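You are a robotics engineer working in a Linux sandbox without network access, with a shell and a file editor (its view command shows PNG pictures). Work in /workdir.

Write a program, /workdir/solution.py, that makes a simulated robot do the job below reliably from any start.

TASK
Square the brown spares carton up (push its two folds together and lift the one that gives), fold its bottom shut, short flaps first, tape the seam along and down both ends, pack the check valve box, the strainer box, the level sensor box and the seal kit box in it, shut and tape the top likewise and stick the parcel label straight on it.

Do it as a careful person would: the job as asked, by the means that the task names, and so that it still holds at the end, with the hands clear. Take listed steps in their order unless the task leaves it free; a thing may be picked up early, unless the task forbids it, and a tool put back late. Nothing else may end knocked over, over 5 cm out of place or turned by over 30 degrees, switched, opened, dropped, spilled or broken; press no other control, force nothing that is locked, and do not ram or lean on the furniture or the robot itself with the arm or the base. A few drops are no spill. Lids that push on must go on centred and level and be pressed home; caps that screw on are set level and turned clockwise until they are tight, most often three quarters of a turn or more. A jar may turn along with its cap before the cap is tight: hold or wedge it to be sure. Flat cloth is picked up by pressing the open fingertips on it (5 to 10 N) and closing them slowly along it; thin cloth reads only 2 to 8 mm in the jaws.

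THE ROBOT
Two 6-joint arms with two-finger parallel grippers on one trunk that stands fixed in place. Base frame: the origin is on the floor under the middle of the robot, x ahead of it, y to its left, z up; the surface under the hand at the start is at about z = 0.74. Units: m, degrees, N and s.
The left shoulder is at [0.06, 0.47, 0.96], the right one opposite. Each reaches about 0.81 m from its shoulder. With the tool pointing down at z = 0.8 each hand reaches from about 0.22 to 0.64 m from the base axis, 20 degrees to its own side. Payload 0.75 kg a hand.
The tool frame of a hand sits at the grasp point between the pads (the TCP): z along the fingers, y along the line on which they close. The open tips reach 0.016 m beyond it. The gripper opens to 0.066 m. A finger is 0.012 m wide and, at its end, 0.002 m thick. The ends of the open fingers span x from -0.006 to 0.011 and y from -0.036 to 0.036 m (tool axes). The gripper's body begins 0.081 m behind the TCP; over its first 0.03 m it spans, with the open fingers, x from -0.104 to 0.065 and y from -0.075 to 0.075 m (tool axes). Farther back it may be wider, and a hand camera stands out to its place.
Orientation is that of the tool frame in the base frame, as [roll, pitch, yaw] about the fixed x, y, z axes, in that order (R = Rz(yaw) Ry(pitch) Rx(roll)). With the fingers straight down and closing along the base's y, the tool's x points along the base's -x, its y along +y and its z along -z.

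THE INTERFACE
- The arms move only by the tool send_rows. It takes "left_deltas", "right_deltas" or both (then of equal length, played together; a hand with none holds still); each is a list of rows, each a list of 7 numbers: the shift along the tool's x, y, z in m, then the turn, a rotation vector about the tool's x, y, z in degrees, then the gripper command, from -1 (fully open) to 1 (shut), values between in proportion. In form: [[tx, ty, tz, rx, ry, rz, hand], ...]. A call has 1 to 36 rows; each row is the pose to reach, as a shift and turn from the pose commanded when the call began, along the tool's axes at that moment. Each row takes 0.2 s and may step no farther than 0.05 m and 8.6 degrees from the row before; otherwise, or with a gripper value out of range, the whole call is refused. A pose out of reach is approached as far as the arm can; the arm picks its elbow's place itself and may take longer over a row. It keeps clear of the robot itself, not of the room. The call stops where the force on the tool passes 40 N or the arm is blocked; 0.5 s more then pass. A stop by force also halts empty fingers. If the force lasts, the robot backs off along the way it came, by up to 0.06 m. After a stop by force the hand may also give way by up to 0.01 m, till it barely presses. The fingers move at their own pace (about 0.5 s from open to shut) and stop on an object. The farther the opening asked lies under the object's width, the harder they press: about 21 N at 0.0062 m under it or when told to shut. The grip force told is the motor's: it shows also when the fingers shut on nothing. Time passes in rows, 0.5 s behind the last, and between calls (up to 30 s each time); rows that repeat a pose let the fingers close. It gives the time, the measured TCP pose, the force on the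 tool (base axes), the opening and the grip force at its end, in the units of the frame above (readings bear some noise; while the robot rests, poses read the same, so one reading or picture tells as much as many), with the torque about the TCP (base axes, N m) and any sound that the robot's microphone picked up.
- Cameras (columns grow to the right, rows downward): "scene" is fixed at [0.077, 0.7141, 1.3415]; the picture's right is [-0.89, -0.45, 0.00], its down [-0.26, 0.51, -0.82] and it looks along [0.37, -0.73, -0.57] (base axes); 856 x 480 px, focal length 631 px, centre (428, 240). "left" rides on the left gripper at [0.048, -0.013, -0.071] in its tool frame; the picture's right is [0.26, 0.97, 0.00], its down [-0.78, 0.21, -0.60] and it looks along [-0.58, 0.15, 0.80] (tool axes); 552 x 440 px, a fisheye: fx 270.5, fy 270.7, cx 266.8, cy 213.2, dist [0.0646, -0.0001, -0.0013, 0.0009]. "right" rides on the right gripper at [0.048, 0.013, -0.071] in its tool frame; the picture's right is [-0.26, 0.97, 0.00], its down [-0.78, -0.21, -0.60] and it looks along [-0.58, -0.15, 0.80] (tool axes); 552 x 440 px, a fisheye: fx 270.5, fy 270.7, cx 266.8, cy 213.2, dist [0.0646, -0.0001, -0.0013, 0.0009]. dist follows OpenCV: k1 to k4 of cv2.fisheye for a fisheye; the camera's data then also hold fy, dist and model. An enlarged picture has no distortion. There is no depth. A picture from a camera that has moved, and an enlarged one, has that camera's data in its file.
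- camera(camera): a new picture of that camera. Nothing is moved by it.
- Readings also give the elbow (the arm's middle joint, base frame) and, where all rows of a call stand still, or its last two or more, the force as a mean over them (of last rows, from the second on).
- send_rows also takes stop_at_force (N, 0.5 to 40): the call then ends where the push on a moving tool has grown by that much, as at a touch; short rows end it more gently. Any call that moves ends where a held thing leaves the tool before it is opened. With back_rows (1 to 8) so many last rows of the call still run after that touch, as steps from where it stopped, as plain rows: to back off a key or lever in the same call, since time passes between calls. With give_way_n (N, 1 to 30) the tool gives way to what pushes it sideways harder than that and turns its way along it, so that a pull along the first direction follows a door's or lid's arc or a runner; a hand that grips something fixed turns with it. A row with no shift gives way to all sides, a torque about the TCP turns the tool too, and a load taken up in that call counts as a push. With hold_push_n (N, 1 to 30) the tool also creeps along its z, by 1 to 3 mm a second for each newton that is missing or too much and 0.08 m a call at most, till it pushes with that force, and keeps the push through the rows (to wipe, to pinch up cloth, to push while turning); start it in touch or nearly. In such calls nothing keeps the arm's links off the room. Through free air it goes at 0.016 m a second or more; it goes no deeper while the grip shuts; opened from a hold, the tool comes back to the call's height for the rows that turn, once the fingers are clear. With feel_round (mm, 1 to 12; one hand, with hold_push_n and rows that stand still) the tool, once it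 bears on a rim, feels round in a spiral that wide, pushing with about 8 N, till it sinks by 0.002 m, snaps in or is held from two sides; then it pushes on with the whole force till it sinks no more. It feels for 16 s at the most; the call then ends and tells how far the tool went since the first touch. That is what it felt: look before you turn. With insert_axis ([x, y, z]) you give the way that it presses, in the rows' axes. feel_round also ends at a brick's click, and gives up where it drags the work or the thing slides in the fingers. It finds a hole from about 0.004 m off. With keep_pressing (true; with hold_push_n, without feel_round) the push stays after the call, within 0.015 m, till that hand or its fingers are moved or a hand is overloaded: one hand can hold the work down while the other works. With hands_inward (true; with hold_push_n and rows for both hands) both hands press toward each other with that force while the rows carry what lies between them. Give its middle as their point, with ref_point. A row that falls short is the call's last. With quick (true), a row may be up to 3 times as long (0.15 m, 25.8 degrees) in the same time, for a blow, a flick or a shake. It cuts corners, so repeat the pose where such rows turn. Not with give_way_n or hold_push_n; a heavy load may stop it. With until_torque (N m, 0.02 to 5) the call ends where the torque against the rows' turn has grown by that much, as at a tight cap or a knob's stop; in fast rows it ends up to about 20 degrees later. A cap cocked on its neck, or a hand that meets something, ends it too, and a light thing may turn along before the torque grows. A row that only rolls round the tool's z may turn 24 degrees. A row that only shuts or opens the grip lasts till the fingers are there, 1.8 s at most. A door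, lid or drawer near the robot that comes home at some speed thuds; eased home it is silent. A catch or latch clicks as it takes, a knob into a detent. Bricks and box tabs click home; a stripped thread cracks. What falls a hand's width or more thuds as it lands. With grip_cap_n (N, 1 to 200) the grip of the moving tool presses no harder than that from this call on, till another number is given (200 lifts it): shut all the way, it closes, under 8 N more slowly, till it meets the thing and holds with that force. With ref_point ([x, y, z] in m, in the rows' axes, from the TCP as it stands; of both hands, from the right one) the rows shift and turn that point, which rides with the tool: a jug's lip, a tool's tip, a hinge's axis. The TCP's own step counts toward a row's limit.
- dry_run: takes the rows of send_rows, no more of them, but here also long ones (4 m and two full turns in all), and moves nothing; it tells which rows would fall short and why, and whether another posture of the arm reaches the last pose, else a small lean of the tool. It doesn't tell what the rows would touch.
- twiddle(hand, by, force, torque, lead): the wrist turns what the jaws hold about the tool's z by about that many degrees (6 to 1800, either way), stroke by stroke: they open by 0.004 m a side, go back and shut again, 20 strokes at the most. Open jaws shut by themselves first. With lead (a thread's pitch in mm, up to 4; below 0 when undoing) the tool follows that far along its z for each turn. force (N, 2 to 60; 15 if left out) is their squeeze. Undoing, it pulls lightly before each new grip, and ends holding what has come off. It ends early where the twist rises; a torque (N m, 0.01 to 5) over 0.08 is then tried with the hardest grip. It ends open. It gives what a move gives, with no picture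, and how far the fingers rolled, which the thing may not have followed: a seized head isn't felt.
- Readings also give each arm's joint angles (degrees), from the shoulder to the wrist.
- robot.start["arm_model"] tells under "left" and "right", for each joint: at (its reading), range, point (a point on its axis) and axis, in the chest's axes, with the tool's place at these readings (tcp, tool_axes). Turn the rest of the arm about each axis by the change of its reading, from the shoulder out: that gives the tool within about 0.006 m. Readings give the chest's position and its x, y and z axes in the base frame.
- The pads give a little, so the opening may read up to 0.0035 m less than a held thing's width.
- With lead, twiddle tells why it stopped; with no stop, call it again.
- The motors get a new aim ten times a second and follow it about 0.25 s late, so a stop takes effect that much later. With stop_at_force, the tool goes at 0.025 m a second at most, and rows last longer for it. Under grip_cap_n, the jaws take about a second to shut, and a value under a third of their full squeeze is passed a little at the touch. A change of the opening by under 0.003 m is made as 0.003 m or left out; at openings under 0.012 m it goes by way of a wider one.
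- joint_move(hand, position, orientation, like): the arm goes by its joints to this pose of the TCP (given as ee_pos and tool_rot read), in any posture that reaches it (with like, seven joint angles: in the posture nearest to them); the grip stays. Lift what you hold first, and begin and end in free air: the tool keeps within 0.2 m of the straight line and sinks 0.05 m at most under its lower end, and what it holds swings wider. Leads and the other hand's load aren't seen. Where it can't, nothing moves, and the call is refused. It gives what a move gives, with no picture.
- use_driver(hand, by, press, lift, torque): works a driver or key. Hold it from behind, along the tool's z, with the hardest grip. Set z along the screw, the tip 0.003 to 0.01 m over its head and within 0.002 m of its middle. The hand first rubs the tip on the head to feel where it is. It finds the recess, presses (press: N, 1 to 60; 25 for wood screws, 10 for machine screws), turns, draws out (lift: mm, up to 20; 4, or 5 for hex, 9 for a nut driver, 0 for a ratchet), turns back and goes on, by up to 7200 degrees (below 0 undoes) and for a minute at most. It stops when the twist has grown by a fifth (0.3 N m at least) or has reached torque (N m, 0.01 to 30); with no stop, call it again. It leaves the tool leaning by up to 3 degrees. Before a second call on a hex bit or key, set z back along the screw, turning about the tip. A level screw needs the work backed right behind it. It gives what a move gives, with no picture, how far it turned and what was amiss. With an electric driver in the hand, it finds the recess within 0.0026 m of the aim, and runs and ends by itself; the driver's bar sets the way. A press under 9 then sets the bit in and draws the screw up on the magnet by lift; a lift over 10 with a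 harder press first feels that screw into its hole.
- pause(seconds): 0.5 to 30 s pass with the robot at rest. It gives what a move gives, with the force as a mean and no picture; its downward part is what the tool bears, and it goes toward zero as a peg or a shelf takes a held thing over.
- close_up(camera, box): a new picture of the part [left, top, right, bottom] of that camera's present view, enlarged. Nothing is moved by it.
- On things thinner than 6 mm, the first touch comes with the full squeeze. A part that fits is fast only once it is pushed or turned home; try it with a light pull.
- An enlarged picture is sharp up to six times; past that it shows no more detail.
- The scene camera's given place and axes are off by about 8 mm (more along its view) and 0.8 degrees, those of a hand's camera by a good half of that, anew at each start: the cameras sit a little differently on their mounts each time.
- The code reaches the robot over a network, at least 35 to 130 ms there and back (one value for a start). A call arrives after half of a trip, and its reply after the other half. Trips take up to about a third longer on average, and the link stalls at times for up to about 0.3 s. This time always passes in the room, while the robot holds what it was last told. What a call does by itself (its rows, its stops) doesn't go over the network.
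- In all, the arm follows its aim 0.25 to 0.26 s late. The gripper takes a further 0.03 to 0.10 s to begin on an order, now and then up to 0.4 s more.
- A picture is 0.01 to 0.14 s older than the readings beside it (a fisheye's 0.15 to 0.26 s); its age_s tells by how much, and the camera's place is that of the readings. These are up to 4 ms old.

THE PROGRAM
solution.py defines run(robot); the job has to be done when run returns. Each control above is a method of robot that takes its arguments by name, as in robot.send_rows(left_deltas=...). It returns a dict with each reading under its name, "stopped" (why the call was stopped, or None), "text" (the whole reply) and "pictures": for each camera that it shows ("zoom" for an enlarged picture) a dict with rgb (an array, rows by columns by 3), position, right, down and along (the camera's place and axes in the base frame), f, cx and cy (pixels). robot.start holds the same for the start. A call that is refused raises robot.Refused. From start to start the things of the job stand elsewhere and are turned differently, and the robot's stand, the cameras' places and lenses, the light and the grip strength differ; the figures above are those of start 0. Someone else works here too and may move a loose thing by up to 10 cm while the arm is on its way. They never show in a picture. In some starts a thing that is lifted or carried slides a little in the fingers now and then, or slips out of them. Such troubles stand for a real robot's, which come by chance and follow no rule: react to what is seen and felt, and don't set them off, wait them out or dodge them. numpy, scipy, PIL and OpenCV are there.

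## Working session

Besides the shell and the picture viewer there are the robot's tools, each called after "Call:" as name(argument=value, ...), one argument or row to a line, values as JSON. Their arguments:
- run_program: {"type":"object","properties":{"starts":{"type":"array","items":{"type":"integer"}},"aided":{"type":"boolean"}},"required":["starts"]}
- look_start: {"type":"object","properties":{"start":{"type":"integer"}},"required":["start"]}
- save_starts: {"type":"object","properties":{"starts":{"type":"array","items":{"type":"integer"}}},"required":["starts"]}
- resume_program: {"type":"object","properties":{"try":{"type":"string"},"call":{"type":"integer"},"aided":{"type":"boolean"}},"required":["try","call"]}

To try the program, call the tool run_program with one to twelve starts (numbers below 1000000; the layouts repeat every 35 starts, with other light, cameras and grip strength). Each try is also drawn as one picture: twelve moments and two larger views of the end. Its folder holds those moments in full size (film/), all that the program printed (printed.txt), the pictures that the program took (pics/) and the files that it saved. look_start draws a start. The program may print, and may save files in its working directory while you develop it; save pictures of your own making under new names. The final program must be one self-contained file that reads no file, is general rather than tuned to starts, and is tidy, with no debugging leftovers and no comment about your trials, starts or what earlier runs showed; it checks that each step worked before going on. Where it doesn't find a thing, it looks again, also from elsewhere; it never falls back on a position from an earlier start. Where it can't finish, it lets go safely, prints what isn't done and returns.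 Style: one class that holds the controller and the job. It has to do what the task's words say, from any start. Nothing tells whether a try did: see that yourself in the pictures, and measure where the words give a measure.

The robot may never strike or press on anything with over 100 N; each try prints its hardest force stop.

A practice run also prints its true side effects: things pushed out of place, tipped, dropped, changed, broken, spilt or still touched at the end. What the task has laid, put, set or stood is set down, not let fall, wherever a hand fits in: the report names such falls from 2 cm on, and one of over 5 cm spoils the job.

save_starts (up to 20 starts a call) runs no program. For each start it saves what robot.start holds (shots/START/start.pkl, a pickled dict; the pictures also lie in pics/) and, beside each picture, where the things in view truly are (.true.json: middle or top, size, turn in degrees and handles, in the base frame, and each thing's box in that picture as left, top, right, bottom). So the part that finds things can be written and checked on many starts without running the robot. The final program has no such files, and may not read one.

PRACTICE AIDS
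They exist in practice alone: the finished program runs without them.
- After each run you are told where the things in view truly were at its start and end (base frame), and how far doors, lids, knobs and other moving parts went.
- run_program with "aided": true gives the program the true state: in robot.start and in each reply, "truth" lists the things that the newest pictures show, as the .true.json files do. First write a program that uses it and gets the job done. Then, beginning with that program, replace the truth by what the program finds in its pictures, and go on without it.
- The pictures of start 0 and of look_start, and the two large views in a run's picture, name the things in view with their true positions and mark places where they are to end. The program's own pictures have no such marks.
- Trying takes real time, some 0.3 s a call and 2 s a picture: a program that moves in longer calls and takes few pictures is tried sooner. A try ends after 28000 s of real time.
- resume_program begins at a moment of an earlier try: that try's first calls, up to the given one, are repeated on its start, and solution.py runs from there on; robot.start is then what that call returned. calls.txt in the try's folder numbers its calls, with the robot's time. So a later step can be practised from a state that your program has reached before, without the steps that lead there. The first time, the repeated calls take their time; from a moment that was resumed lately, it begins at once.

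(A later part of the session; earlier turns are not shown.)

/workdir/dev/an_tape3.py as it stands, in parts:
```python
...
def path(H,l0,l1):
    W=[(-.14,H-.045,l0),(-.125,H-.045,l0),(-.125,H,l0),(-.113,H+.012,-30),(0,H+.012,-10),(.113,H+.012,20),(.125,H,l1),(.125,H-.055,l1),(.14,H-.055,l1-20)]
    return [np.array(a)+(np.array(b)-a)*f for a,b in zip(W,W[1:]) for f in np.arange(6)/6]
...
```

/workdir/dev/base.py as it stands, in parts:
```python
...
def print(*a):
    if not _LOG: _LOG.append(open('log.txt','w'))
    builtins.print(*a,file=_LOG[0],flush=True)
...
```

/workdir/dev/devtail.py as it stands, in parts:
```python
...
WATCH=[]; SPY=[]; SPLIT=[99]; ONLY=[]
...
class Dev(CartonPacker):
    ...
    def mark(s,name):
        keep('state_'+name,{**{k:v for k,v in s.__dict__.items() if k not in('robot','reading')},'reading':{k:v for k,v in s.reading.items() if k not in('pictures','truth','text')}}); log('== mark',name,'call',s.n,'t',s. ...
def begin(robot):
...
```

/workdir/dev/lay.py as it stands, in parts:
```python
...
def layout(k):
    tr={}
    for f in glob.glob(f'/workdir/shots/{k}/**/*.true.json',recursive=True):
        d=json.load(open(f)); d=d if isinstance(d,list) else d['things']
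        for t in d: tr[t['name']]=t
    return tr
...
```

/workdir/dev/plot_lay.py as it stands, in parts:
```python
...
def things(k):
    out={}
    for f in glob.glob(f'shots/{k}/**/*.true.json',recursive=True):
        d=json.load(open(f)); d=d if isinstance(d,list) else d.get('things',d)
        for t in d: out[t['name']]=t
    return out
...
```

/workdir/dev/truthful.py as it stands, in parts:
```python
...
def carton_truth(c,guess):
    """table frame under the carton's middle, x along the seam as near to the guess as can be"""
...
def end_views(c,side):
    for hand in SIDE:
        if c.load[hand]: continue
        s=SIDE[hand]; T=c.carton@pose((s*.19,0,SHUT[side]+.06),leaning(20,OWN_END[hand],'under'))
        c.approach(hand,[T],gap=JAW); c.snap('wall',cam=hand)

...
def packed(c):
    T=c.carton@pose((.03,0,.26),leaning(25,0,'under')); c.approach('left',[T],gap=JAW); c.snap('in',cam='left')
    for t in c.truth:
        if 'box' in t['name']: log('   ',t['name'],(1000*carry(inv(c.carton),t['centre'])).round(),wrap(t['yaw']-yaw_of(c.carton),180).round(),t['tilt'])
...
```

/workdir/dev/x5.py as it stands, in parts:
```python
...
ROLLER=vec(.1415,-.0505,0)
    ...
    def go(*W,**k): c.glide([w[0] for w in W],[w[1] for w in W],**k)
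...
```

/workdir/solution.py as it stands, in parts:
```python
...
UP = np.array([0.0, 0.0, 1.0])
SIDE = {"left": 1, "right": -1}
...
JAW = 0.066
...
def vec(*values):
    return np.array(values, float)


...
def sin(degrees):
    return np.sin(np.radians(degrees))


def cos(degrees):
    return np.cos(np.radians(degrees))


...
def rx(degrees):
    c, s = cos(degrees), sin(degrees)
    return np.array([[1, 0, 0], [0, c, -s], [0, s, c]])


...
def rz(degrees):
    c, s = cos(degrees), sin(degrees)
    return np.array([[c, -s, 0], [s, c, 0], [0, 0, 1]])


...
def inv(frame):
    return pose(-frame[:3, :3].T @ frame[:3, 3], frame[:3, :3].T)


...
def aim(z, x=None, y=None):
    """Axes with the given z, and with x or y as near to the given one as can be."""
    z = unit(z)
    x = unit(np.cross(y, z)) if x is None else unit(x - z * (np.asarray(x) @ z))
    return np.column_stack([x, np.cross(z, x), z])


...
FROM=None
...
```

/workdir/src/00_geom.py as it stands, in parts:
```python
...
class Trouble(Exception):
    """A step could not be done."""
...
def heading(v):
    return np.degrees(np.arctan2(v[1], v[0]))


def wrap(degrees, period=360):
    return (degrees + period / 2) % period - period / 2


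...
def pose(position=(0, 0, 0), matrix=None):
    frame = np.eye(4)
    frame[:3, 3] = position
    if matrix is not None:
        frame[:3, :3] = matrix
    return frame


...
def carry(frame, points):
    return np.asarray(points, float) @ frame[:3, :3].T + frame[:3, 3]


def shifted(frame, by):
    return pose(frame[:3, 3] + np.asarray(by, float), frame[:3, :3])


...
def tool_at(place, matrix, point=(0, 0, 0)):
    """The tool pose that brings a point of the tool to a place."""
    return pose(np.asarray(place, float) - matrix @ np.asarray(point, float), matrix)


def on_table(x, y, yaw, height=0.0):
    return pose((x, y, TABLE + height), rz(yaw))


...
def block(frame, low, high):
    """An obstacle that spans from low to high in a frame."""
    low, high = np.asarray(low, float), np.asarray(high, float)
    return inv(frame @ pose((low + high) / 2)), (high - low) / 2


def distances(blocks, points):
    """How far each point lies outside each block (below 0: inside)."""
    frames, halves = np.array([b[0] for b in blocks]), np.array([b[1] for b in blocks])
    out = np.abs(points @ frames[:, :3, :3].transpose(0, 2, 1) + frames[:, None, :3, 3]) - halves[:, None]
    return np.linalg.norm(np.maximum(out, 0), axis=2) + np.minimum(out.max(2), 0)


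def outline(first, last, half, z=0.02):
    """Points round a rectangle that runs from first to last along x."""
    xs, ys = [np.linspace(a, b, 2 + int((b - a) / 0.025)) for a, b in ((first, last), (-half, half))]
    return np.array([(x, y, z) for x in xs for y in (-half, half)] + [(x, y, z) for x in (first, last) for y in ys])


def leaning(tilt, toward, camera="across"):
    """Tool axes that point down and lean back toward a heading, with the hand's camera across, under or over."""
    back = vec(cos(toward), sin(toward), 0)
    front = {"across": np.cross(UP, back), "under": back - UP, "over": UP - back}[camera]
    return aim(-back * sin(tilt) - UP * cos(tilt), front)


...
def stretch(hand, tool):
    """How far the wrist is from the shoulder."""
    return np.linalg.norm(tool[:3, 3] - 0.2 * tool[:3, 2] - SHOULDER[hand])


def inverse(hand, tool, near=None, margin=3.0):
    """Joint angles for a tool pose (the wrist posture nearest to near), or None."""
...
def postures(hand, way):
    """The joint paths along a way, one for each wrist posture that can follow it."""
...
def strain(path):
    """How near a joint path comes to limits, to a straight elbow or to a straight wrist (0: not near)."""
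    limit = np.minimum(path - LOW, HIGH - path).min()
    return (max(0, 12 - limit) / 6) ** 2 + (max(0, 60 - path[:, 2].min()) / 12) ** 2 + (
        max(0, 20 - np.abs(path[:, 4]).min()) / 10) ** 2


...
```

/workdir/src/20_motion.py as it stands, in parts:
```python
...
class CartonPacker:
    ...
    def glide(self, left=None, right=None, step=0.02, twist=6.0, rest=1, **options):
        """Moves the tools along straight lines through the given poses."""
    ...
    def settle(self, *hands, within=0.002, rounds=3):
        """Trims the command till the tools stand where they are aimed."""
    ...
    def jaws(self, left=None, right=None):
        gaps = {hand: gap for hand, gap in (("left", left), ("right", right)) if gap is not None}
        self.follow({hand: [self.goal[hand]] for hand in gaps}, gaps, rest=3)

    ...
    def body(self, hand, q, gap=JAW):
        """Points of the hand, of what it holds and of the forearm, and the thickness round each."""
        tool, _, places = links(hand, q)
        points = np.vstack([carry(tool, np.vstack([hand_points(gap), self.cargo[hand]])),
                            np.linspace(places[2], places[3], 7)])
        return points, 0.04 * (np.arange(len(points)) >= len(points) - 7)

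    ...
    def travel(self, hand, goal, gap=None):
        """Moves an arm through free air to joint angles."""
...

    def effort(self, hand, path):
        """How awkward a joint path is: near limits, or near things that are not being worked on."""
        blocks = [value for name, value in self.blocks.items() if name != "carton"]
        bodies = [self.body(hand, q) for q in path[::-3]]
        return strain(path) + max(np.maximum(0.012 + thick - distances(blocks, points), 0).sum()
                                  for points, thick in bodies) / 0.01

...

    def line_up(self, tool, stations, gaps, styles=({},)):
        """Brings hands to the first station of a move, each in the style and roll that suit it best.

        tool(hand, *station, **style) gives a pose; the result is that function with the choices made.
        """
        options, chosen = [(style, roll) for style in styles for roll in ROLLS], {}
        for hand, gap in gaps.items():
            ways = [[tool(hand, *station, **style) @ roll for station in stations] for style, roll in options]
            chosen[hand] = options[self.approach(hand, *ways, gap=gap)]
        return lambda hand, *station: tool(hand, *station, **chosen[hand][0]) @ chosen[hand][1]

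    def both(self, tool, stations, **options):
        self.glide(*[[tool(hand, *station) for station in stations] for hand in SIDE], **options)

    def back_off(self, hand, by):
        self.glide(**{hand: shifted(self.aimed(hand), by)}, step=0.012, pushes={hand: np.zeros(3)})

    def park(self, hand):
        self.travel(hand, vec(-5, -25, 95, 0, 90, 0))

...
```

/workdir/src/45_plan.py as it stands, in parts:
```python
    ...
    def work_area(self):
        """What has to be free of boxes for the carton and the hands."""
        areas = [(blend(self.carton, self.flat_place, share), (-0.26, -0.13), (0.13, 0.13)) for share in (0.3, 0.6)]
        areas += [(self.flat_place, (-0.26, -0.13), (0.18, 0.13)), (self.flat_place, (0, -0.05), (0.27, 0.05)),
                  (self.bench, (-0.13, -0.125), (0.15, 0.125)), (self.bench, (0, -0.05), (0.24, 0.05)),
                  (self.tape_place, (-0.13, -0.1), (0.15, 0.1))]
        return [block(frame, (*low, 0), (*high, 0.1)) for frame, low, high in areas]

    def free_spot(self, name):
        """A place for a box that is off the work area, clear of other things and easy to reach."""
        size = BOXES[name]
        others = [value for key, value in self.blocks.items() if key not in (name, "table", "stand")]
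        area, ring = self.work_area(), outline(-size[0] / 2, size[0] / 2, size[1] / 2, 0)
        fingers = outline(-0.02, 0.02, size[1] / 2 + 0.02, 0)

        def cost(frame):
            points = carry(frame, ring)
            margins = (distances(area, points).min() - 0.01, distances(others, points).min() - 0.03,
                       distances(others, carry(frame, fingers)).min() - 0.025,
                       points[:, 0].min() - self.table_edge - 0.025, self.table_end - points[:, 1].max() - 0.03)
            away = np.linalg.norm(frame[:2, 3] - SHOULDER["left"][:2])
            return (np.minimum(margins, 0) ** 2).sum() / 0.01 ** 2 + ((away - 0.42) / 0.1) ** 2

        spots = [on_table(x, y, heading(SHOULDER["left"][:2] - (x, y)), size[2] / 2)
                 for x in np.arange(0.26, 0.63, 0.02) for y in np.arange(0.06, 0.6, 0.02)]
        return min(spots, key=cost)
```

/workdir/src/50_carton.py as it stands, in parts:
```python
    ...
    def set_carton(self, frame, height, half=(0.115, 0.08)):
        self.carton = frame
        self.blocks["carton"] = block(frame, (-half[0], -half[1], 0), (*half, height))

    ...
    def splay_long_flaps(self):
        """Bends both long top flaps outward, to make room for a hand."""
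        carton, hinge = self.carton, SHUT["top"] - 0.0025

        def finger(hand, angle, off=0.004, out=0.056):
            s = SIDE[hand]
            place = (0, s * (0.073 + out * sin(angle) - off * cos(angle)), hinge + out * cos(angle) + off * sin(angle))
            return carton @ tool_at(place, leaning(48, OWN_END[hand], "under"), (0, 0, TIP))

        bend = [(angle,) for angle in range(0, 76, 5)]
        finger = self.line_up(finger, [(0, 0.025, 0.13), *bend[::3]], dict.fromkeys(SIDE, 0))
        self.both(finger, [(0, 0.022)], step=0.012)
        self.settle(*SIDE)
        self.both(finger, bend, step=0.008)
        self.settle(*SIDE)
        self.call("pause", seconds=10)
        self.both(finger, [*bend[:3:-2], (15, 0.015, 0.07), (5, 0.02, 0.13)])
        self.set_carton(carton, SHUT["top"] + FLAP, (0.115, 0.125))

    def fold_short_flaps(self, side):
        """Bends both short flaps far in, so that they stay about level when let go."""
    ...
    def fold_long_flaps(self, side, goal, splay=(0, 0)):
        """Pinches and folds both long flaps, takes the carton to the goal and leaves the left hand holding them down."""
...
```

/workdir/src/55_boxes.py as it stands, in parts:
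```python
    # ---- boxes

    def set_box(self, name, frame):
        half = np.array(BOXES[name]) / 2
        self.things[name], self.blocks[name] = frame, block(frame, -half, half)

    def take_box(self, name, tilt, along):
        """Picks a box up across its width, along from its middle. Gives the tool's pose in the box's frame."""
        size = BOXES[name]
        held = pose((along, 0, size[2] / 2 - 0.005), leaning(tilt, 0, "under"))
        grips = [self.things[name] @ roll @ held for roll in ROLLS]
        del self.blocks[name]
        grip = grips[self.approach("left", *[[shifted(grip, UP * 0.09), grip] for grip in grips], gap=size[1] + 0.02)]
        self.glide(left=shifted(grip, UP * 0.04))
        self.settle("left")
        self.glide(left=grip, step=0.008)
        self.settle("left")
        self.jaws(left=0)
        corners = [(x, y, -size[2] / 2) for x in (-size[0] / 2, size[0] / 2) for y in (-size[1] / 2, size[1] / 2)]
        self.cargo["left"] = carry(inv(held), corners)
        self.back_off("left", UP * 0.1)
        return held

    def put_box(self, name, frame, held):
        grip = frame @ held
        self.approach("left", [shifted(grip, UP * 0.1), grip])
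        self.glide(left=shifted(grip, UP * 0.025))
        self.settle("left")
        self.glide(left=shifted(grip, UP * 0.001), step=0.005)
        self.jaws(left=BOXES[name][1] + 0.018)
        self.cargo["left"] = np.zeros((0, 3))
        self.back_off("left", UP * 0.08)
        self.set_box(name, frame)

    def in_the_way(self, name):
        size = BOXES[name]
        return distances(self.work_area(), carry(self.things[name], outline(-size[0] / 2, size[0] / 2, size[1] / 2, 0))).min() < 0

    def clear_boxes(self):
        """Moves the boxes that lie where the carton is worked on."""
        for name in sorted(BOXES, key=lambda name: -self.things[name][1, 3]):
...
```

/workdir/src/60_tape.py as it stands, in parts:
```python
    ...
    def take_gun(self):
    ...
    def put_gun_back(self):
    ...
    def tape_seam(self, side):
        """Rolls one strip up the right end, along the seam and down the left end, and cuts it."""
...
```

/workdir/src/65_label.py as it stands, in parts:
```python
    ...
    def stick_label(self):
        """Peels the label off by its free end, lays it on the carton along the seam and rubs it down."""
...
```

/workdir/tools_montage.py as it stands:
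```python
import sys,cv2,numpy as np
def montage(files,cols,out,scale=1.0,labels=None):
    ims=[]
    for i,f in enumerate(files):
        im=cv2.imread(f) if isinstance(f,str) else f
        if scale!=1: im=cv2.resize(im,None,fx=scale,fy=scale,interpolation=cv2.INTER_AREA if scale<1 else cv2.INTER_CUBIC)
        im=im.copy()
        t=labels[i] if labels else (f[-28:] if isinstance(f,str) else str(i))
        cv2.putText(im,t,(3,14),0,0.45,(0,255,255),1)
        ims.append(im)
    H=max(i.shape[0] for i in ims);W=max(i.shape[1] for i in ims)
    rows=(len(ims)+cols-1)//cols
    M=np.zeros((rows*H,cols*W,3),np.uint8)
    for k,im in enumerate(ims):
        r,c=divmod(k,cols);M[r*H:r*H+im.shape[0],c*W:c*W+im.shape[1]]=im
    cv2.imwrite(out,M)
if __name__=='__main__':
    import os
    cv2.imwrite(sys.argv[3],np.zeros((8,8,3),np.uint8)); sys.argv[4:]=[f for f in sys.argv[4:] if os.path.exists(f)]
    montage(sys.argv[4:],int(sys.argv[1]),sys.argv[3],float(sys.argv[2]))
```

View /workdir/tmp/m.png

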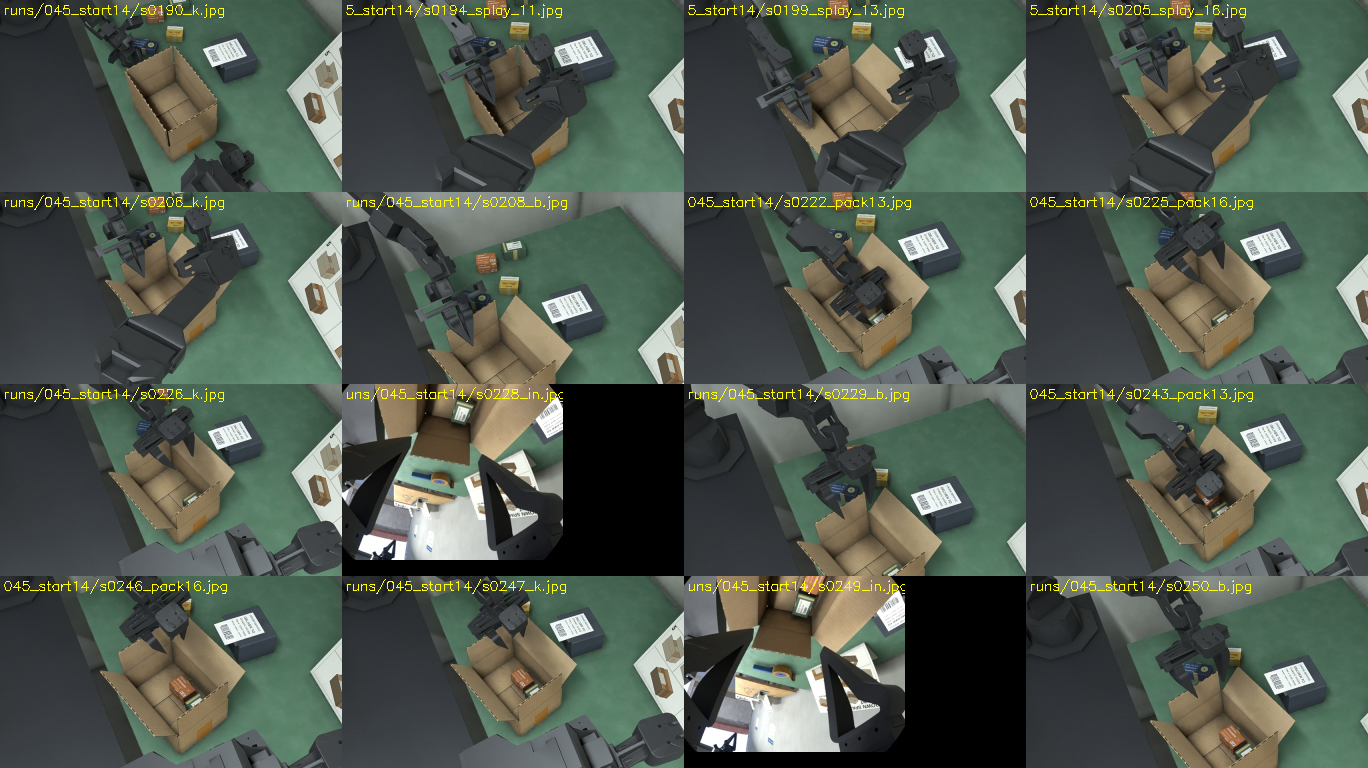

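```bash
cd /workdir && cat dev/lay.py dev/an.py; cat > tmp/a.py <<'E'
exec(open('dev/an.py').read()); exec(open('dev/lay.py').read())
rows=[]
for k in range(35):
    L=layout(k)
    for n,size in BOXES.items():
        t=L.get(n+' box')
        if not t: print(k,n,'missing'); continue
        F=pose(t['centre'],rz(t['yaw'])); d=SHOULDER['left'][:2]-F[:2,3]; r=np.linalg.norm(d); a=abs(wrap(heading(d)-t['yaw'],180))
        res=[]
        for hand in SIDE:
          best=None
          for lean in (0,12,-12,24,-24):
            for tilt in (0,15,28,40,52):
              for roll in ROLLS:
                for along in (0,.015):
                  g=F@roll@pose((along,0,size[2]/2-.005),rx(lean)@leaning(tilt,0,'under'))
                  if stretch(hand,g)<.585 and postures(hand,[shifted(g,UP*.06),g]):
                    if best is None: best=(lean,tilt)
          res.append(best)
        if r>.6: print(k,n,round(r,3),round(a),res,np.round(t['centre'][:2],2), round(np.linalg.norm(SHOULDER['right'][:2]-F[:2,3]),3))
E
timeout 500 python3 tmp/a.py
```

```text
import glob,json,numpy as np
def layout(k):
    tr={}
    for f in glob.glob(f'/workdir/shots/{k}/**/*.true.json',recursive=True):
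        d=json.load(open(f)); d=d if isinstance(d,list) else d['things']
        for t in d: tr[t['name']]=t
    return tr
if __name__=='__main__':
  print(layout(14).get('carton leaflet'), layout(14).get('parcel label'), layout(14).get('label feeder'), layout(0).get('carton leaflet'))
  for k in range(35):
    tr=layout(k); f=lambda n:('%.2f %5.2f %4d'%(*tr[n]['centre'][:2],tr[n]['yaw']) if n in tr else ' '*15)
    print('%2d'%k,'|'.join(f(n) for n in('brown spares carton','carton leaflet','blue tape gun','parcel label','label feeder')))
import sys,os,glob
sys.path.insert(0,'/workdir'); os.chdir('/workdir')
exec(''.join(open(f).read() for f in sorted(glob.glob('src/*.py')) if '99_' not in f)+open('dev/devtail.py').read()+open('dev/consts.py').read())
from tools_montage import montage
cv2.imwrite('tmp/m.png',np.zeros((8,8,3),np.uint8))
def load(f): return pickle.load(open(f,'rb'))
None {'name': 'parcel label', 'centre': [0.577, 0.062, 0.815], 'size': [0.076, 0.114, 0.0], 'yaw': -93.0, 'tilt': 0, 'foot_top_z': [0.814, 0.816], 'box': [193, 203, 260, 269]} {'name': 'label feeder', 'centre': [0.603, 0.061, 0.777], 'size': [0.12, 0.118, 0.075], 'yaw': -93.0, 'tilt': 0, 'foot_top_z': [0.74, 0.815], 'box': [180, 190, 268, 281]} None
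 0 0.31 -0.12  -75|               |               |0.54  0.15  -55|0.56  0.17  -55
 1 0.39 -0.07  -65|               |               |0.61  0.19 -100|0.64  0.18 -100
 2 0.38 -0.16  -68|               |               |0.62  0.18 -127|0.64  0.17 -127
 3 0.39 -0.03  -62|               |               |0.60  0.28  -66|               
 4 0.51 -0.11 -111|               |               |0.58  0.23  -81|0.60  0.23  -81
 5 0.41 -0.10  -58|               |               |0.48  0.32 -114|0.51  0.30 -114
 6 0.38 -0.12  -56|               |               |0.57  0.24  -97|0.60  0.23  -97
 7 0.41 -0.07  -73|               |               |0.61  0.12  -96|0.63  0.12  -96
 8 0.45 -0.10 -105|               |               |0.57  0.11  -54|0.59  0.13  -54
 9 0.38 -0.14 -101|               |               |0.61  0.14  -94|               
10 0.41 -0.16  -87|               |               |0.59  0.13 -111|               
11 0.36 -0.05  -79|               |               |0.60  0.18  -97|               
12 0.45 -0.04  -82|               |               |0.60  0.22  -84|0.62  0.22  -84
13                |               |               |0.61  0.11 -127|0.63  0.10 -127
14 0.42 -0.18  -88|               |               |0.58  0.06  -93|0.60  0.06  -93
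15                |               |               |0.61  0.10  -80|               
16 0.37 -0.12  -96|               |               |0.59  0.09  -88|               
17 0.44 -0.15  -96|               |               |0.64  0.14  -99|0.66  0.14  -99
18 0.33 -0.20  -90|               |               |0.45  0.06 -117|0.48  0.05 -117
19 0.51 -0.12  -90|               |               |0.66  0.13  -90|0.69  0.13  -90
20 0.39 -0.10  -65|               |               |0.60  0.18  -98|0.63  0.17  -98
21 0.49 -0.06  -91|               |               |0.56  0.18  -90|0.59  0.18  -90
22 0.44 -0.17  -89|               |               |0.64  0.13  -85|               
23 0.41 -0.04  -64|               |               |0.64  0.23  -75|0.66  0.24  -75
24 0.41 -0.08  -89|               |               |0.63  0.12  -89|               
25 0.37 -0.15  -75|               |               |0.60  0.10  -94|               
26 0.37 -0.13  -71|               |               |0.59  0.20  -91|               
27 0.45 -0.12 -105|               |               |0.52  0.12  -89|0.54  0.12  -89
28 0.38 -0.12  -66|               |               |0.57  0.14  -74|               
29 0.46 -0.07  -69|               |               |0.62  0.23  -91|0.65  0.23  -91
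30 0.46 -0.03  -90|               |               |0.61  0.23  -90|0.64  0.23  -90
31 0.41 -0.17  -90|               |               |0.56  0.08  -90|               
32                |               |               |0.54  0.10  -92|0.56  0.10  -92
33 0.40 -0.14  -99|               |               |0.50  0.12  -58|0.52  0.13  -58
34 0.47 -0.07 -101|               |               |0.63  0.19  -89|0.65  0.19  -89
0 seal kit 0.648 32 [(0, 28), (0, 0)] [ 0.46 -0.04] 0.594
2 level sensor 0.679 83 [None, (0, 28)] [ 0.54 -0.02] 0.658
5 strainer 0.623 49 [(0, 15), None] [0.6  0.16] 0.835
11 check valve 0.683 88 [None, (0, 28)] [0.56 0.  ] 0.688
13 level sensor 0.704 39 [(-12, 40), (0, 28)] [ 0.54 -0.05] 0.637
14 check valve 0.604 62 [(0, 15), (0, 28)] [0.47 0.03] 0.644
16 level sensor 0.732 50 [None, (0, 40)] [ 0.6  -0.03] 0.697
18 check valve 0.687 78 [None, None] [0.62 0.08] 0.788
19 level sensor 0.642 19 [(0, 15), None] [0.56 0.07] 0.732
22 level sensor 0.683 60 [(24, 15), (0, 40)] [ 0.55 -0.  ] 0.681
33 seal kit 0.691 81 [None, (0, 28)] [ 0.56 -0.  ] 0.687
```

```bash
cd /workdir && python3 - <<'E'
p='src/20_motion.py'; s=open(p).read()
a=s.index('    def effort(self'); b=s.index('    def line_up(')
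s=s[:a]+'''    def effort(self, hand, path, without, gap=JAW):
        """How awkward a joint path is: near limits, or near things that are not being worked on."""
        blocks = [value for name, value in self.blocks.items() if name not in without]
        bodies = [self.body(hand, q, gap) for q in path[::-3]]
        return strain(path) + max(np.maximum(0.012 + thick - distances(blocks, points), 0).sum()
                                  for points, thick in bodies) / 0.01

    def easiest(self, hand, ways, costs=None, without=("carton",), gap=JAW):
        """The cost and number of the easiest way, and the joint angles to begin it with."""
        costs = costs or [0] * len(ways)
        options = [(self.effort(hand, path, without, gap) + np.abs(path[0] - self.goal[hand]).sum() / 400 + costs[i],
                    i, path[0]) for i, way in enumerate(ways) for path in postures(hand, way)]
        return min(options, key=lambda option: option[0], default=(np.inf, None, None))

    def approach(self, hand, *ways, gap=None, **options):
        """Goes to the start of the easiest way, in a posture that can follow it. Tells which way that is."""
        _, which, first = self.easiest(hand, ways, gap=self.gap[hand] if gap is None else gap, **options)
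        if first is None:
            raise Trouble(f"the {hand} hand cannot work at {ways[0][-1][:3, 3].round(3)}")
        self.travel(hand, first, gap)
        return which

'''+s[b:]
open(p,'w').write(s)
p='src/50_carton.py'; s=open(p).read()
s=s.replace('''        self.both(finger, bend, step=0.008)
        self.settle(*SIDE)
''','''        self.both(finger, bend, step=0.008)
''')
open(p,'w').write(s)
open('src/55_boxes.py','w').write('''
    # ---- boxes

    def set_box(self, name, frame):
        half = np.array(BOXES[name]) / 2
        self.things[name], self.blocks[name] = frame, block(frame, -half, half)

    def choose_grip(self, name, tilts, along=0.0, leans=(0,)):
        """The easiest grip across a box's width, as (cost, tool pose in the box's frame); the first tilt is best."""
        size = BOXES[name]
        choices = [(roll, tilt, lean) for roll in ROLLS for tilt in tilts for lean in leans]
        grips = [roll @ pose((along, 0, size[2] / 2 - 0.005), rx(lean) @ leaning(tilt, 0, "under"))
                 for roll, tilt, lean in choices]
        ways = [[shifted(self.things[name] @ grip, UP * rise) for rise in (0.08, 0)] for grip in grips]
        costs = [abs(tilt - tilts[0]) / 15 + abs(lean) / 6 for _, tilt, lean in choices]
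        cost, which, _ = self.easiest("left", ways, costs, (name,), size[1] + 0.02)
        return cost, None if which is None else grips[which]

    def take_box(self, name, held):
        """Picks a box up; held is the tool's pose in its frame."""
        size = BOXES[name]
        grip = self.things[name] @ held
        self.approach("left", [shifted(grip, UP * 0.08), grip], gap=size[1] + 0.02, without=(name,))
        self.glide(left=shifted(grip, UP * 0.04))
        self.settle("left")
        self.glide(left=grip, step=0.008)
        self.settle("left")
        self.jaws(left=0)
        del self.blocks[name]
        corners = [(x, y, -size[2] / 2) for x in (-size[0] / 2, size[0] / 2) for y in (-size[1] / 2, size[1] / 2)]
        self.cargo["left"] = carry(inv(held), corners)
        self.back_off("left", UP * 0.06)

    def drag_box(self, name):
        """Drags a box that is out of reach toward the left arm, under a fingertip."""
        box, size = self.things[name], BOXES[name]
        toward = heading(SHOULDER["left"] - box[:3, 3])
        pull = vec(cos(toward), sin(toward), 0)
        spot = carry(box, (0.012 * np.sign(box[:3, 0] @ pull), 0, size[2] / 2))

        def finger(hand, rise, far=0.0, tilt=55):
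            return tool_at(spot + UP * rise + pull * far, leaning(tilt, toward), (0, 0, TIP))

        finger = self.line_up(finger, [(0.06,), (0,), (0, 0.07)], {"left": 0}, [{"tilt": 45}, {"tilt": 58}])
        self.glide(left=finger("left", 0.015))
        self.settle("left")
        self.glide(left=finger("left", 0), step=0.003, pushes={"left": -UP * 4})
        self.glide(left=finger("left", 0, 0.07), step=0.005)
        self.back_off("left", UP * 0.06)
        self.set_box(name, shifted(box, pull * 0.07))

    def move_box(self, name):
        """Puts a box on a free spot, turned so that it is easy to pack from there."""
        for _ in range(3):
            cost, held = self.choose_grip(name, (15, 0, 28, 40, 50), leans=(0, 12, -12))
            if cost < 9:
                break
            self.drag_box(name)
            self.find_box(name)
        else:
            raise Trouble(f"the {name} box cannot be gripped")
        spot = self.free_spot(name)
        self.take_box(name, held)
        spots = [spot @ pose(matrix=rz(angle)) @ roll for angle in (0, 15, -15) for roll in ROLLS]
        spot = spots[self.approach("left", *[[shifted(spot @ held, UP * 0.07), spot @ held] for spot in spots], without=())]
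        self.glide(left=shifted(spot @ held, UP * 0.025))
        self.settle("left")
        self.glide(left=shifted(spot @ held, UP * 0.001), step=0.005)
        self.jaws(left=BOXES[name][1] + 0.018)
        self.cargo["left"] = np.zeros((0, 3))
        self.back_off("left", UP * 0.07)
        self.set_box(name, spot)

    def in_the_way(self, name):
        size = BOXES[name]
        return distances(self.work_area(), carry(self.things[name], outline(-size[0] / 2, size[0] / 2, size[1] / 2, 0))).min() < 0

    def clear_boxes(self):
        """Moves the boxes that lie where the carton is worked on, or that could not be packed from where they lie."""
        for name in sorted(BOXES, key=lambda name: np.linalg.norm(self.things[name][:3, 3] - SHOULDER["left"])):
            if self.in_the_way(name) or self.packing_grip(name)[0] > 4:
                self.find_box(name)
                self.move_box(name)

    def packing_grip(self, name):
        if SLOTS[name][0] < 0:
            return self.choose_grip(name, (28, 18, 38), 0.022)
        return self.choose_grip(name, (15, 6, 24), -0.014)

    def pack(self, name):
        size, (x, y) = BOXES[name], SLOTS[name]
        self.find_box(name)
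        if self.packing_grip(name)[0] > 6:
            self.move_box(name)
            self.find_box(name)
        held = self.packing_grip(name)[1]
        self.take_box(name, held)
        grip = pose((0.022 if x < 0 else -0.014, 0, size[2] / 2 - 0.005), leaning(28 if x < 0 else 15, 0, "under"))

        def slot(rise, share=1.0):
            return self.carton @ pose((x, y * share, 0.016 + size[2] / 2 + rise), rx(11 * np.sign(y))) @ grip

        self.approach("left", [slot(0.19), slot(0)])
        self.glide(left=slot(0.11))
        self.settle("left")
        self.glide(left=slot(0.04), step=0.01)
        self.settle("left")
        self.glide(left=slot(0), step=0.005)
        self.jaws(left=size[1] + 0.007)
        self.cargo["left"] = np.zeros((0, 3))
        self.glide(left=[slot(0.04, 0.85), slot(0.19, 0.6)], step=0.012)
''')
p='src/45_plan.py'; s=open(p).read()
s=s.replace('((away - 0.42) / 0.1) ** 2','((away - 0.46) / 0.1) ** 2').replace('heading(SHOULDER["left"][:2] - (x, y)), size[2] / 2)','heading(SHOULDER["left"][:2] - (x, y)) + 25, size[2] / 2)')
open(p,'w').write(s)
E
cat > dev/y1.py <<'E'
def again(c,h,half=(.115,.08)): c.set_carton(carton_truth(c,c.carton),h,half)
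def flaps(c):
    T={t['name'][20:]:t['now'] for t in c.truth if 'now' in t}; return T
@guarded
def run(robot):
    c=begin(robot); go=[FROM]
    def at(name):
        if go[0]==name or go[0]==1: go[0]=1; return True
    if at('splayed'):
        for n in BOXES:
            c.pack(n); again(c,.175,(.115,.125))
        packed(c); c.mark('packed')
    if at('packed'):
        SPY[:]=[spy]; c.fold_short_flaps('top'); SPY[:]=[]; again(c,.175,(.115,.125)); c.mark('shorts')
    if at('shorts'):
        SPY[:]=[spy]; c.fold_long_flaps('top',c.tape_place,(-38,-42)); SPY[:]=[]; again(c,.1); c.mark('hold')
    if at('hold'):
        c.take_gun(); c.mark('gun')
    if at('gun'):
        SPY[:]=[spy]; c.tape_seam('top'); SPY[:]=[]; again(c,.1); c.mark('taped')
    if at('taped'):
        c.put_gun_back(); end_views(c,'top'); c.mark('back')
    if at('back'):
        WATCH[:]=['label']; SPY[:]=[spy]; c.stick_label(); SPY[:]=[]; c.park('left'); c.park('right'); again(c,.1); c.mark('label')
E
./mk dev/y1.py 045_start14 splayed && time timeout 200 python3 dev/mock.py 14
```

```text
resume call 207
14 ok t=427
real	0m3.076s
user	0m2.719s
sys	0m0.167s
```

Call:
resume_program(
  try="045_start14",
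  call=207,
  aided=true,
)

```text
start 14: the program ran to its end; ended at 746 s after 128 calls; force stops 1, the hardest at 40 N; side effects: pk carton back top is still touched; pk carton front top is still touched; pk gun is still touched; picture: runs/046_start14/film.png
truly, at the start (base frame, m): brown spares carton middle [0.417, -0.181, 0.742], turned -88.0 degrees; check valve box middle [0.47, 0.027, 0.757], turned -165.0 degrees; brown spares carton inside top [0.375, -0.183, 0.818], turned -88.0 degrees; strainer box middle [0.405, 0.126, 0.76], turned 55.0 degrees; level sensor box middle [0.302, 0.059, 0.755], turned 96.0 degrees; seal kit box middle [0.488, 0.253, 0.754], turned 151.0 degrees; parcel label middle [0.577, 0.062, 0.815], turned -93.0 degrees; brown spares carton left bottom flap middle [0.333, -0.149, 0.748], turned to 0.0 degrees (shut 90.0, open 0.0); brown spares carton left wall middle [0.415, -0.146, 0.748], turned to 2.0 degrees (shut 90.0, open 0.0); brown spares carton front bottom flap middle [0.33, -0.185, 0.742], turned to 0.0 degrees (shut 90.0, open 0.0); brown spares carton left top flap middle [0.498, -0.143, 0.748], turned to 0.0 degrees (shut 90.0, open 0.0); brown spares carton front top flap middle [0.503, -0.178, 0.742], turned to 0.0 degrees (shut 90.0, open 0.0); brown spares carton back bottom flap middle [0.336, -0.334, 0.751], turned to 0.0 degrees (shut 90.0, open 0.0); brown spares carton back wall middle [0.422, -0.331, 0.751], turned to 178.0 degrees (shut 90.0, open 0.0); brown spares carton back top flap middle [0.508, -0.328, 0.751], turned to 0.0 degrees (shut 90.0, open 0.0); label feeder middle [0.603, 0.061, 0.777], turned -93.0 degrees
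truly, at the end (base frame, m): brown spares carton middle [0.458, -0.174, 0.79], turned -57.0 degrees; check valve box middle [0.452, -0.255, 0.765], turned 116.0 degrees; strainer box middle [0.415, -0.185, 0.766], turned -52.0 degrees; level sensor box middle [0.399, -0.287, 0.762], turned 123.0 degrees; seal kit box middle [0.353, -0.218, 0.76], turned 124.0 degrees; parcel label middle [0.577, 0.062, 0.815], turned -93.0 degrees; brown spares carton left top flap middle [0.353, -0.153, 0.834], turned to 90.0 degrees (shut 90.0, open 0.0); brown spares carton left wall middle [0.333, -0.121, 0.79], turned to 90.0 degrees (shut 90.0, open 0.0); blue tape gun middle [0.495, -0.589, 0.979], turned 12.0 degrees; brown spares carton back top flap middle [0.36, -0.236, 0.838], turned to 90.3 degrees (shut 90.0, open 0.0); brown spares carton front top flap middle [0.426, -0.195, 0.838], turned to 90.3 degrees (shut 90.0, open 0.0); brown spares carton left bottom flap middle [0.353, -0.153, 0.745], turned to 89.7 degrees (shut 90.0, open 0.0); brown spares carton back wall middle [0.328, -0.257, 0.79], turned to 90.0 degrees (shut 90.0, open 0.0); brown spares carton back bottom flap middle [0.36, -0.236, 0.742], turned to 90.0 degrees (shut 90.0, open 0.0); brown spares carton front bottom flap middle [0.426, -0.195, 0.742], turned to 90.0 degrees (shut 90.0, open 0.0); brown spares carton right top flap middle [0.433, -0.277, 0.834], turned to 90.0 degrees (shut 90.0, open 0.0)
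truly, parts that move: brown spares carton left bottom flap turns from 90 (shut) to 0 (open) degrees: 0 at the start, 0 to 90 on the way, 89.7 at the end; brown spares carton left wall turns from 90 (shut) to 0 (open) degrees: 2 at the start, 2 to 90 on the way, 90 at the end; brown spares carton front bottom flap turns from 90 (shut) to 0 (open) degrees: 0 at the start, 0 to 90.2 on the way, 90 at the end; brown spares carton left top flap turns from 90 (shut) to 0 (open) degrees: 0 at the start, -0.3 to 134.2 on the way, 90 at the end; brown spares carton front top flap turns from 90 (shut) to 0 (open) degrees: 0 at the start, -78 to 90.3 on the way, 90.3 at the end; brown spares carton back bottom flap turns from 90 (shut) to 0 (open) degrees: 0 at the start, 0 to 90.3 on the way, 90 at the end; brown spares carton back wall turns from 90 (shut) to 0 (open) degrees: 178 at the start, 90 to 178 on the way, 90 at the end; brown spares carton back top flap turns from 90 (shut) to 0 (open) degrees: 0 at the start, -44.7 to 90.3 on the way, 90.3 at the end
```

```bash
cd /workdir && cut -c1-150 runs/046_start14/log.txt | sed -E 's/C=.*tilt [0-9]+//; s/[lrbf]bf=[0-9]+ ?//g' | grep -v "^    .* [bk] " | tail -60
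```

```text
carton [ 0.347 -0.048  0.79 ] 104.0 off [0. 0.] 0.0
carton [ 0.347 -0.048  0.79 ] 104.0 off [0. 0.] 0.0
carton [ 0.347 -0.048  0.79 ] 104.0 off [0. 0.] 0.0
carton [ 0.347 -0.048  0.79 ] 104.0 off [0. 0.] 0.0
    [281] in  btf=-41 bw=92 ftf=-45 ltf=-0 lw=88 rtf=0 rw=88
    check valve box [-63. -28.  25.] -3.0 0
    strainer box [ 18. -37.  26.] 3.0 4
    level sensor box [-64.  33.  22.] 4.0 0
    seal kit box [18. 32. 20.] -1.0 5
== mark packed call 281 t 610.5 wall 189
    [285] fold_s12  btf=-41 bw=92 ftf=-45 ltf=-0 lw=88 rtf=0 rw=88
fold_s12 le[ 1 -1  0] re[-1  0 -1] C[0.42, -0.026, 0.79] y-76.0 t90
    [287] fold_s14  bw=92 ltf=121 lw=88 rtf=120 rw=88
fold_s14 le[-4 -2  5] re[ 3 -1  6] C[0.42, -0.026, 0.79] y-76.0 t90
    [293] fold_s17  btf=-41 bw=92 ftf=-45 ltf=81 lw=88 rtf=78 rw=88
fold_s17 le[ 2  4 -9] re[-3  2 -9] C[0.419, -0.025, 0.79] y-76.0 t90
carton [ 0.346 -0.048  0.79 ] 104.0 off [1. 1.] 0.0
== mark shorts call 294 t 663.8 wall 238
    [298] fold_l16  btf=-41 bw=92 ftf=-45 ltf=81 lw=88 rtf=78 rw=88
fold_l16 le[ 1  1 -1] re[ 0  0 -3] C[0.419, -0.025, 0.79] y-76.0 t90
STOP 301 stopped in row 30 (left hand): the force on the tool passed its limit at 40 N (the reading
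    [303] fold_l19  btf=22 bw=90 ftf=24 ltf=83 lw=90 rtf=82 rw=90
fold_l19 le[-4  4 32] re[-21 -27  34] C[0.434, -0.058, 0.79] y-90.0 t90
    [305] fold_l20  btf=63 bw=90 ftf=61 ltf=88 lw=90 rtf=88 rw=90
fold_l20 le[-1 -5  8] re[ 1 -1 11] C[0.449, -0.164, 0.791] y-56.0 t90
    [311] fold_l25  btf=41 bw=90 ftf=68 ltf=88 lw=90 rtf=88 rw=90
fold_l25 le[-2 -3  1] re[ 1 -2  3] C[0.446, -0.16, 0.79] y-54.0 t90
    [314] fold_l27  btf=35 bw=90 ftf=69 ltf=88 lw=90 rtf=88 rw=90
fold_l27 le[  5   9 -10] re[-3 -3  3] C[0.452, -0.163, 0.79] y-55.0 t90
    [318] fold_l29  btf=35 bw=90 ftf=70 ltf=88 lw=90 rtf=88 rw=90
fold_l29 le[0 2 4] re[-3 -3  2] C[0.452, -0.163, 0.79] y-55.0 t90
    [321] fold_l31  btf=58 bw=90 ftf=71 ltf=88 lw=90 rtf=88 rw=90
fold_l31 le[-1  2  6] re[-4 -3  1] C[0.453, -0.163, 0.79] y-55.0 t90
    [324] fold_l34  btf=63 bw=90 ftf=73 ltf=89 lw=90 rtf=89 rw=90
fold_l34 le[-1  0  3] re[-2 -2  0] C[0.458, -0.174, 0.79] y-57.0 t90
    [326] fold_l35  btf=90 bw=90 ftf=90 ltf=90 lw=90 rtf=90 rw=90
fold_l35 le[ 3 -2  1] re[-2 -3  1] C[0.458, -0.174, 0.79] y-57.0 t90
carton [ 0.393 -0.216  0.79 ] 123.0 off [-13.   1.] -8.0
== mark hold call 327 t 728.4 wall 308
== mark gun call 335 t 746.2 wall 328
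FAILED <run_path>.Trouble: the right hand cannot work at [ 0.29  -0.042  0.966]
```

```bash
cd /workdir && cat > tmp/a.py <<'E'
exec(open('dev/an.py').read())
held=pose((-0.047, -0.012, -0.008), aim(vec(cos(36), 0, -sin(36)), vec(1, 0, 0)))
r=ROLLER_RADIUS; wall,depth,first,last=END+r,.05,-55,82
course = [(-wall - 0.04, 0.06, -30), (-wall - 0.025, -depth, first), (-wall, 0.03, -30), (0, r, 0),(wall, r, 40), (wall, 0, last), (wall, -depth, last), (wall, -depth, 35)]
def roller(carton,shut,x,z,lean):
    axes = aim(vec(0, 1, 0), vec(-sin(lean), 0, -cos(lean)))
    for slant in np.arange(0, 12, 0.5) * np.sign(lean):
        tool = carton @ tool_at((x, 0, shut + z), rz(slant) @ axes, ROLLER) @ held
        if stretch("right", tool) < 0.58: break
    return tool,slant
for side in SHUT:
  for yaw in (118,124,131,138,145):
    print(side,yaw)
    for x in (.36,.385,.41,.435):
        o=''
        for y in (-.25,-.23,-.205,-.18,-.16):
            W=[roller(on_table(x,y,yaw),SHUT[side],*s) for s in course]
            P=postures('right',[w[0] for w in W])
            o+=' %s %3.0f/%3.0f |'%('%4.1f'%min(map(strain,P)) if P else ' -- ',W[1][1],W[6][1])
        print('   ',x,o)
for s in course:
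    T=roller(on_table(.393,-.216,123),.1,*s)[0]; print(s,stretch('right',T).round(3),inverse('right',T,None,-360))
E
timeout 500 python3 tmp/a.py
```

```text
bottom 118
    0.36   2.1  -0/  0 |  2.1  -0/  5 |  2.2  -0/ 10 |  --   -0/ 12 |  --   -0/ 12 |
    0.385   2.1  -0/  0 |  2.2  -0/  4 |  2.0  -0/ 10 |  --   -0/ 12 |  --   -0/ 12 |
    0.41   2.1  -0/  0 |  2.2  -0/  4 |  2.2  -0/ 10 |  8.3  -0/ 12 |  --   -0/ 12 |
    0.435   2.0  -0/  1 |  2.1  -0/  5 |  1.9  -0/ 10 |  --   -0/ 12 |  --   -0/ 12 |
bottom 124
    0.36   0.0  -0/  0 |  0.6  -0/  0 |  2.0  -0/  3 |  2.2  -0/  8 |  2.9  -0/ 12 |
    0.385   0.0  -0/  0 |  0.4  -0/  0 |  2.1  -0/  2 |  2.1  -0/  8 |  2.1  -0/ 12 |
    0.41   1.0  -0/  0 |  0.6  -0/  0 |  2.0  -0/  2 |  1.9  -0/  8 |  2.2  -0/ 11 |
    0.435   1.6  -2/  0 |  1.5  -0/  0 |  2.1  -0/  2 |  2.2  -0/  7 |  2.0  -0/ 11 |
bottom 131
    0.36   0.3  -0/  0 |  0.2  -0/  0 |  0.0  -0/  0 |  1.8  -0/  0 |  2.2  -0/  4 |
    0.385   1.4  -1/  0 |  1.5  -0/  0 |  1.3  -0/  0 |  1.3  -0/  0 |  2.1  -0/  3 |
    0.41   1.6  -6/  0 |  1.6  -4/  0 |  1.5  -3/  0 |  1.6  -2/  0 |  2.1  -1/  2 |
    0.435   3.7 -11/  0 |  2.7 -10/  0 |  1.8  -8/  0 |  1.5  -7/  0 |  2.2  -6/  2 |
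bottom 138
    0.36   1.5  -4/  0 |  1.4  -3/  0 |  1.5  -2/  0 |  1.5  -0/  0 |  1.5  -0/  0 |
    0.385   1.8 -10/  0 |  1.4  -8/  0 |  1.4  -7/  0 |  1.4  -6/  0 |  1.5  -5/  0 |
    0.41   --  -12/  0 |  6.5 -12/  0 |  4.9 -12/  0 |  4.0 -11/  0 |  3.6 -10/  0 |
    0.435   --  -12/  0 |  --  -12/  0 |  --  -12/  0 |  --  -12/  0 |  --  -12/  0 |
bottom 145
    0.36   3.5 -12/  0 |  2.8 -12/  0 |  2.2 -10/  0 |  1.9 -10/  0 |  1.8  -9/  0 |
    0.385   --  -12/  0 |  --  -12/  0 |  --  -12/  0 |  --  -12/  0 |  --  -12/  0 |
    0.41   --  -12/  0 |  --  -12/  0 |  --  -12/  0 |  --  -12/  0 |  --  -12/  0 |
    0.435   --  -12/  0 |  --  -12/  0 |  --  -12/  0 |  --  -12/  0 |  --  -12/  0 |
top 118
    0.36   --   -0/  2 |  --   -0/  6 |  --   -0/ 12 |  --   -0/ 12 |  --   -0/ 12 |
    0.385   --   -0/  2 |  --   -0/  6 |  --   -0/ 11 |  --   -0/ 12 |  --   -0/ 12 |
    0.41   --   -0/  2 |  --   -0/  6 |  --   -0/ 11 |  --   -0/ 12 |  --   -0/ 12 |
    0.435   --   -0/  2 |  --   -0/  6 |  --   -0/ 11 |  --   -0/ 12 |  --   -0/ 12 |
top 124
    0.36   0.9  -0/  0 |  3.9  -0/  0 |  --   -0/  4 |  --   -0/ 10 |  --   -0/ 12 |
    0.385   0.8  -0/  0 |  3.5  -0/  0 |  --   -0/  4 |  --   -0/  9 |  --   -0/ 12 |
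    0.41   0.9  -0/  0 |  3.4  -0/  0 |  --   -0/  4 |  --   -0/  8 |  --   -0/ 12 |
    0.435   2.3  -1/  0 |  4.0  -0/  0 |  --   -0/  4 |  --   -0/  8 |  --   -0/ 12 |
top 131
    0.36   0.0  -0/  0 |  0.1  -0/  0 |  1.3  -0/  0 |  --   -0/  1 |  --   -0/  5 |
    0.385   1.7  -0/  0 |  0.8  -0/  0 |  1.2  -0/  0 |  --   -0/  0 |  --   -0/  4 |
    0.41   2.0  -5/  0 |  2.0  -4/  0 |  2.3  -2/  0 |  --   -1/  0 |  --   -0/  4 |
    0.435   2.0 -10/  0 |  1.8  -9/  0 |  2.3  -7/  0 |  --   -6/  0 |  --   -5/  4 |
top 138
    0.36   2.0  -3/  0 |  1.7  -2/  0 |  1.8  -0/  0 |  1.4  -0/  0 |  2.2  -0/  0 |
    0.385   2.0  -8/  0 |  1.7  -8/  0 |  1.8  -6/  0 |  1.6  -5/  0 |  2.4  -4/  0 |
    0.41   5.1 -12/  0 |  2.9 -12/  0 |  1.9 -11/  0 |  1.9 -10/  0 |  2.2  -9/  0 |
    0.435   --  -12/  0 |  --  -12/  0 |  --  -12/  0 |  7.9 -12/  0 |  5.8 -12/  0 |
top 145
    0.36   2.1 -12/  0 |  2.0 -10/  0 |  1.8 -10/  0 |  1.8  -8/  0 |  1.8  -8/  0 |
    0.385   --  -12/  0 |  --  -12/  0 |  6.9 -12/  0 |  4.7 -12/  0 |  3.6 -12/  0 |
    0.41   --  -12/  0 |  --  -12/  0 |  --  -12/  0 |  --  -12/  0 |  --  -12/  0 |
    0.435   --  -12/  0 |  --  -12/  0 |  --  -12/  0 |  --  -12/  0 |  --  -12/  0 |
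(-0.165, 0.06, -30) 0.512 [-14.9752  20.7166  76.0325  45.9297  79.939  -45.1154]
(-0.15, -0.05, -55) 0.527 [-21.2155  49.4683  70.525   60.01    86.3286 -54.5035]
(-0.125, 0.03, -30) 0.473 [-11.4155  16.2146  88.6956  47.4934  71.795  -48.7621]
(0, 0.012, 0) 0.392 [ 31.7276  -8.5215 110.6977   1.1213  41.836   -1.8649]
(0.125, 0.012, 40) 0.503 [ 81.8357  23.6463  78.9944 -52.3379  82.4647  45.1952]
(0.125, 0, 82) 0.58 [ 91.8638  65.1497  45.2871 -76.0434 107.2074  28.4862]
(0.125, -0.05, 82) 0.58 [ 92.2579  70.1802  45.1594 -74.9294 105.4371  33.2859]
(0.125, -0.05, 35) 0.47 [ 79.6249  22.7311  89.7017 -51.7887  71.6846  54.124 ]
```

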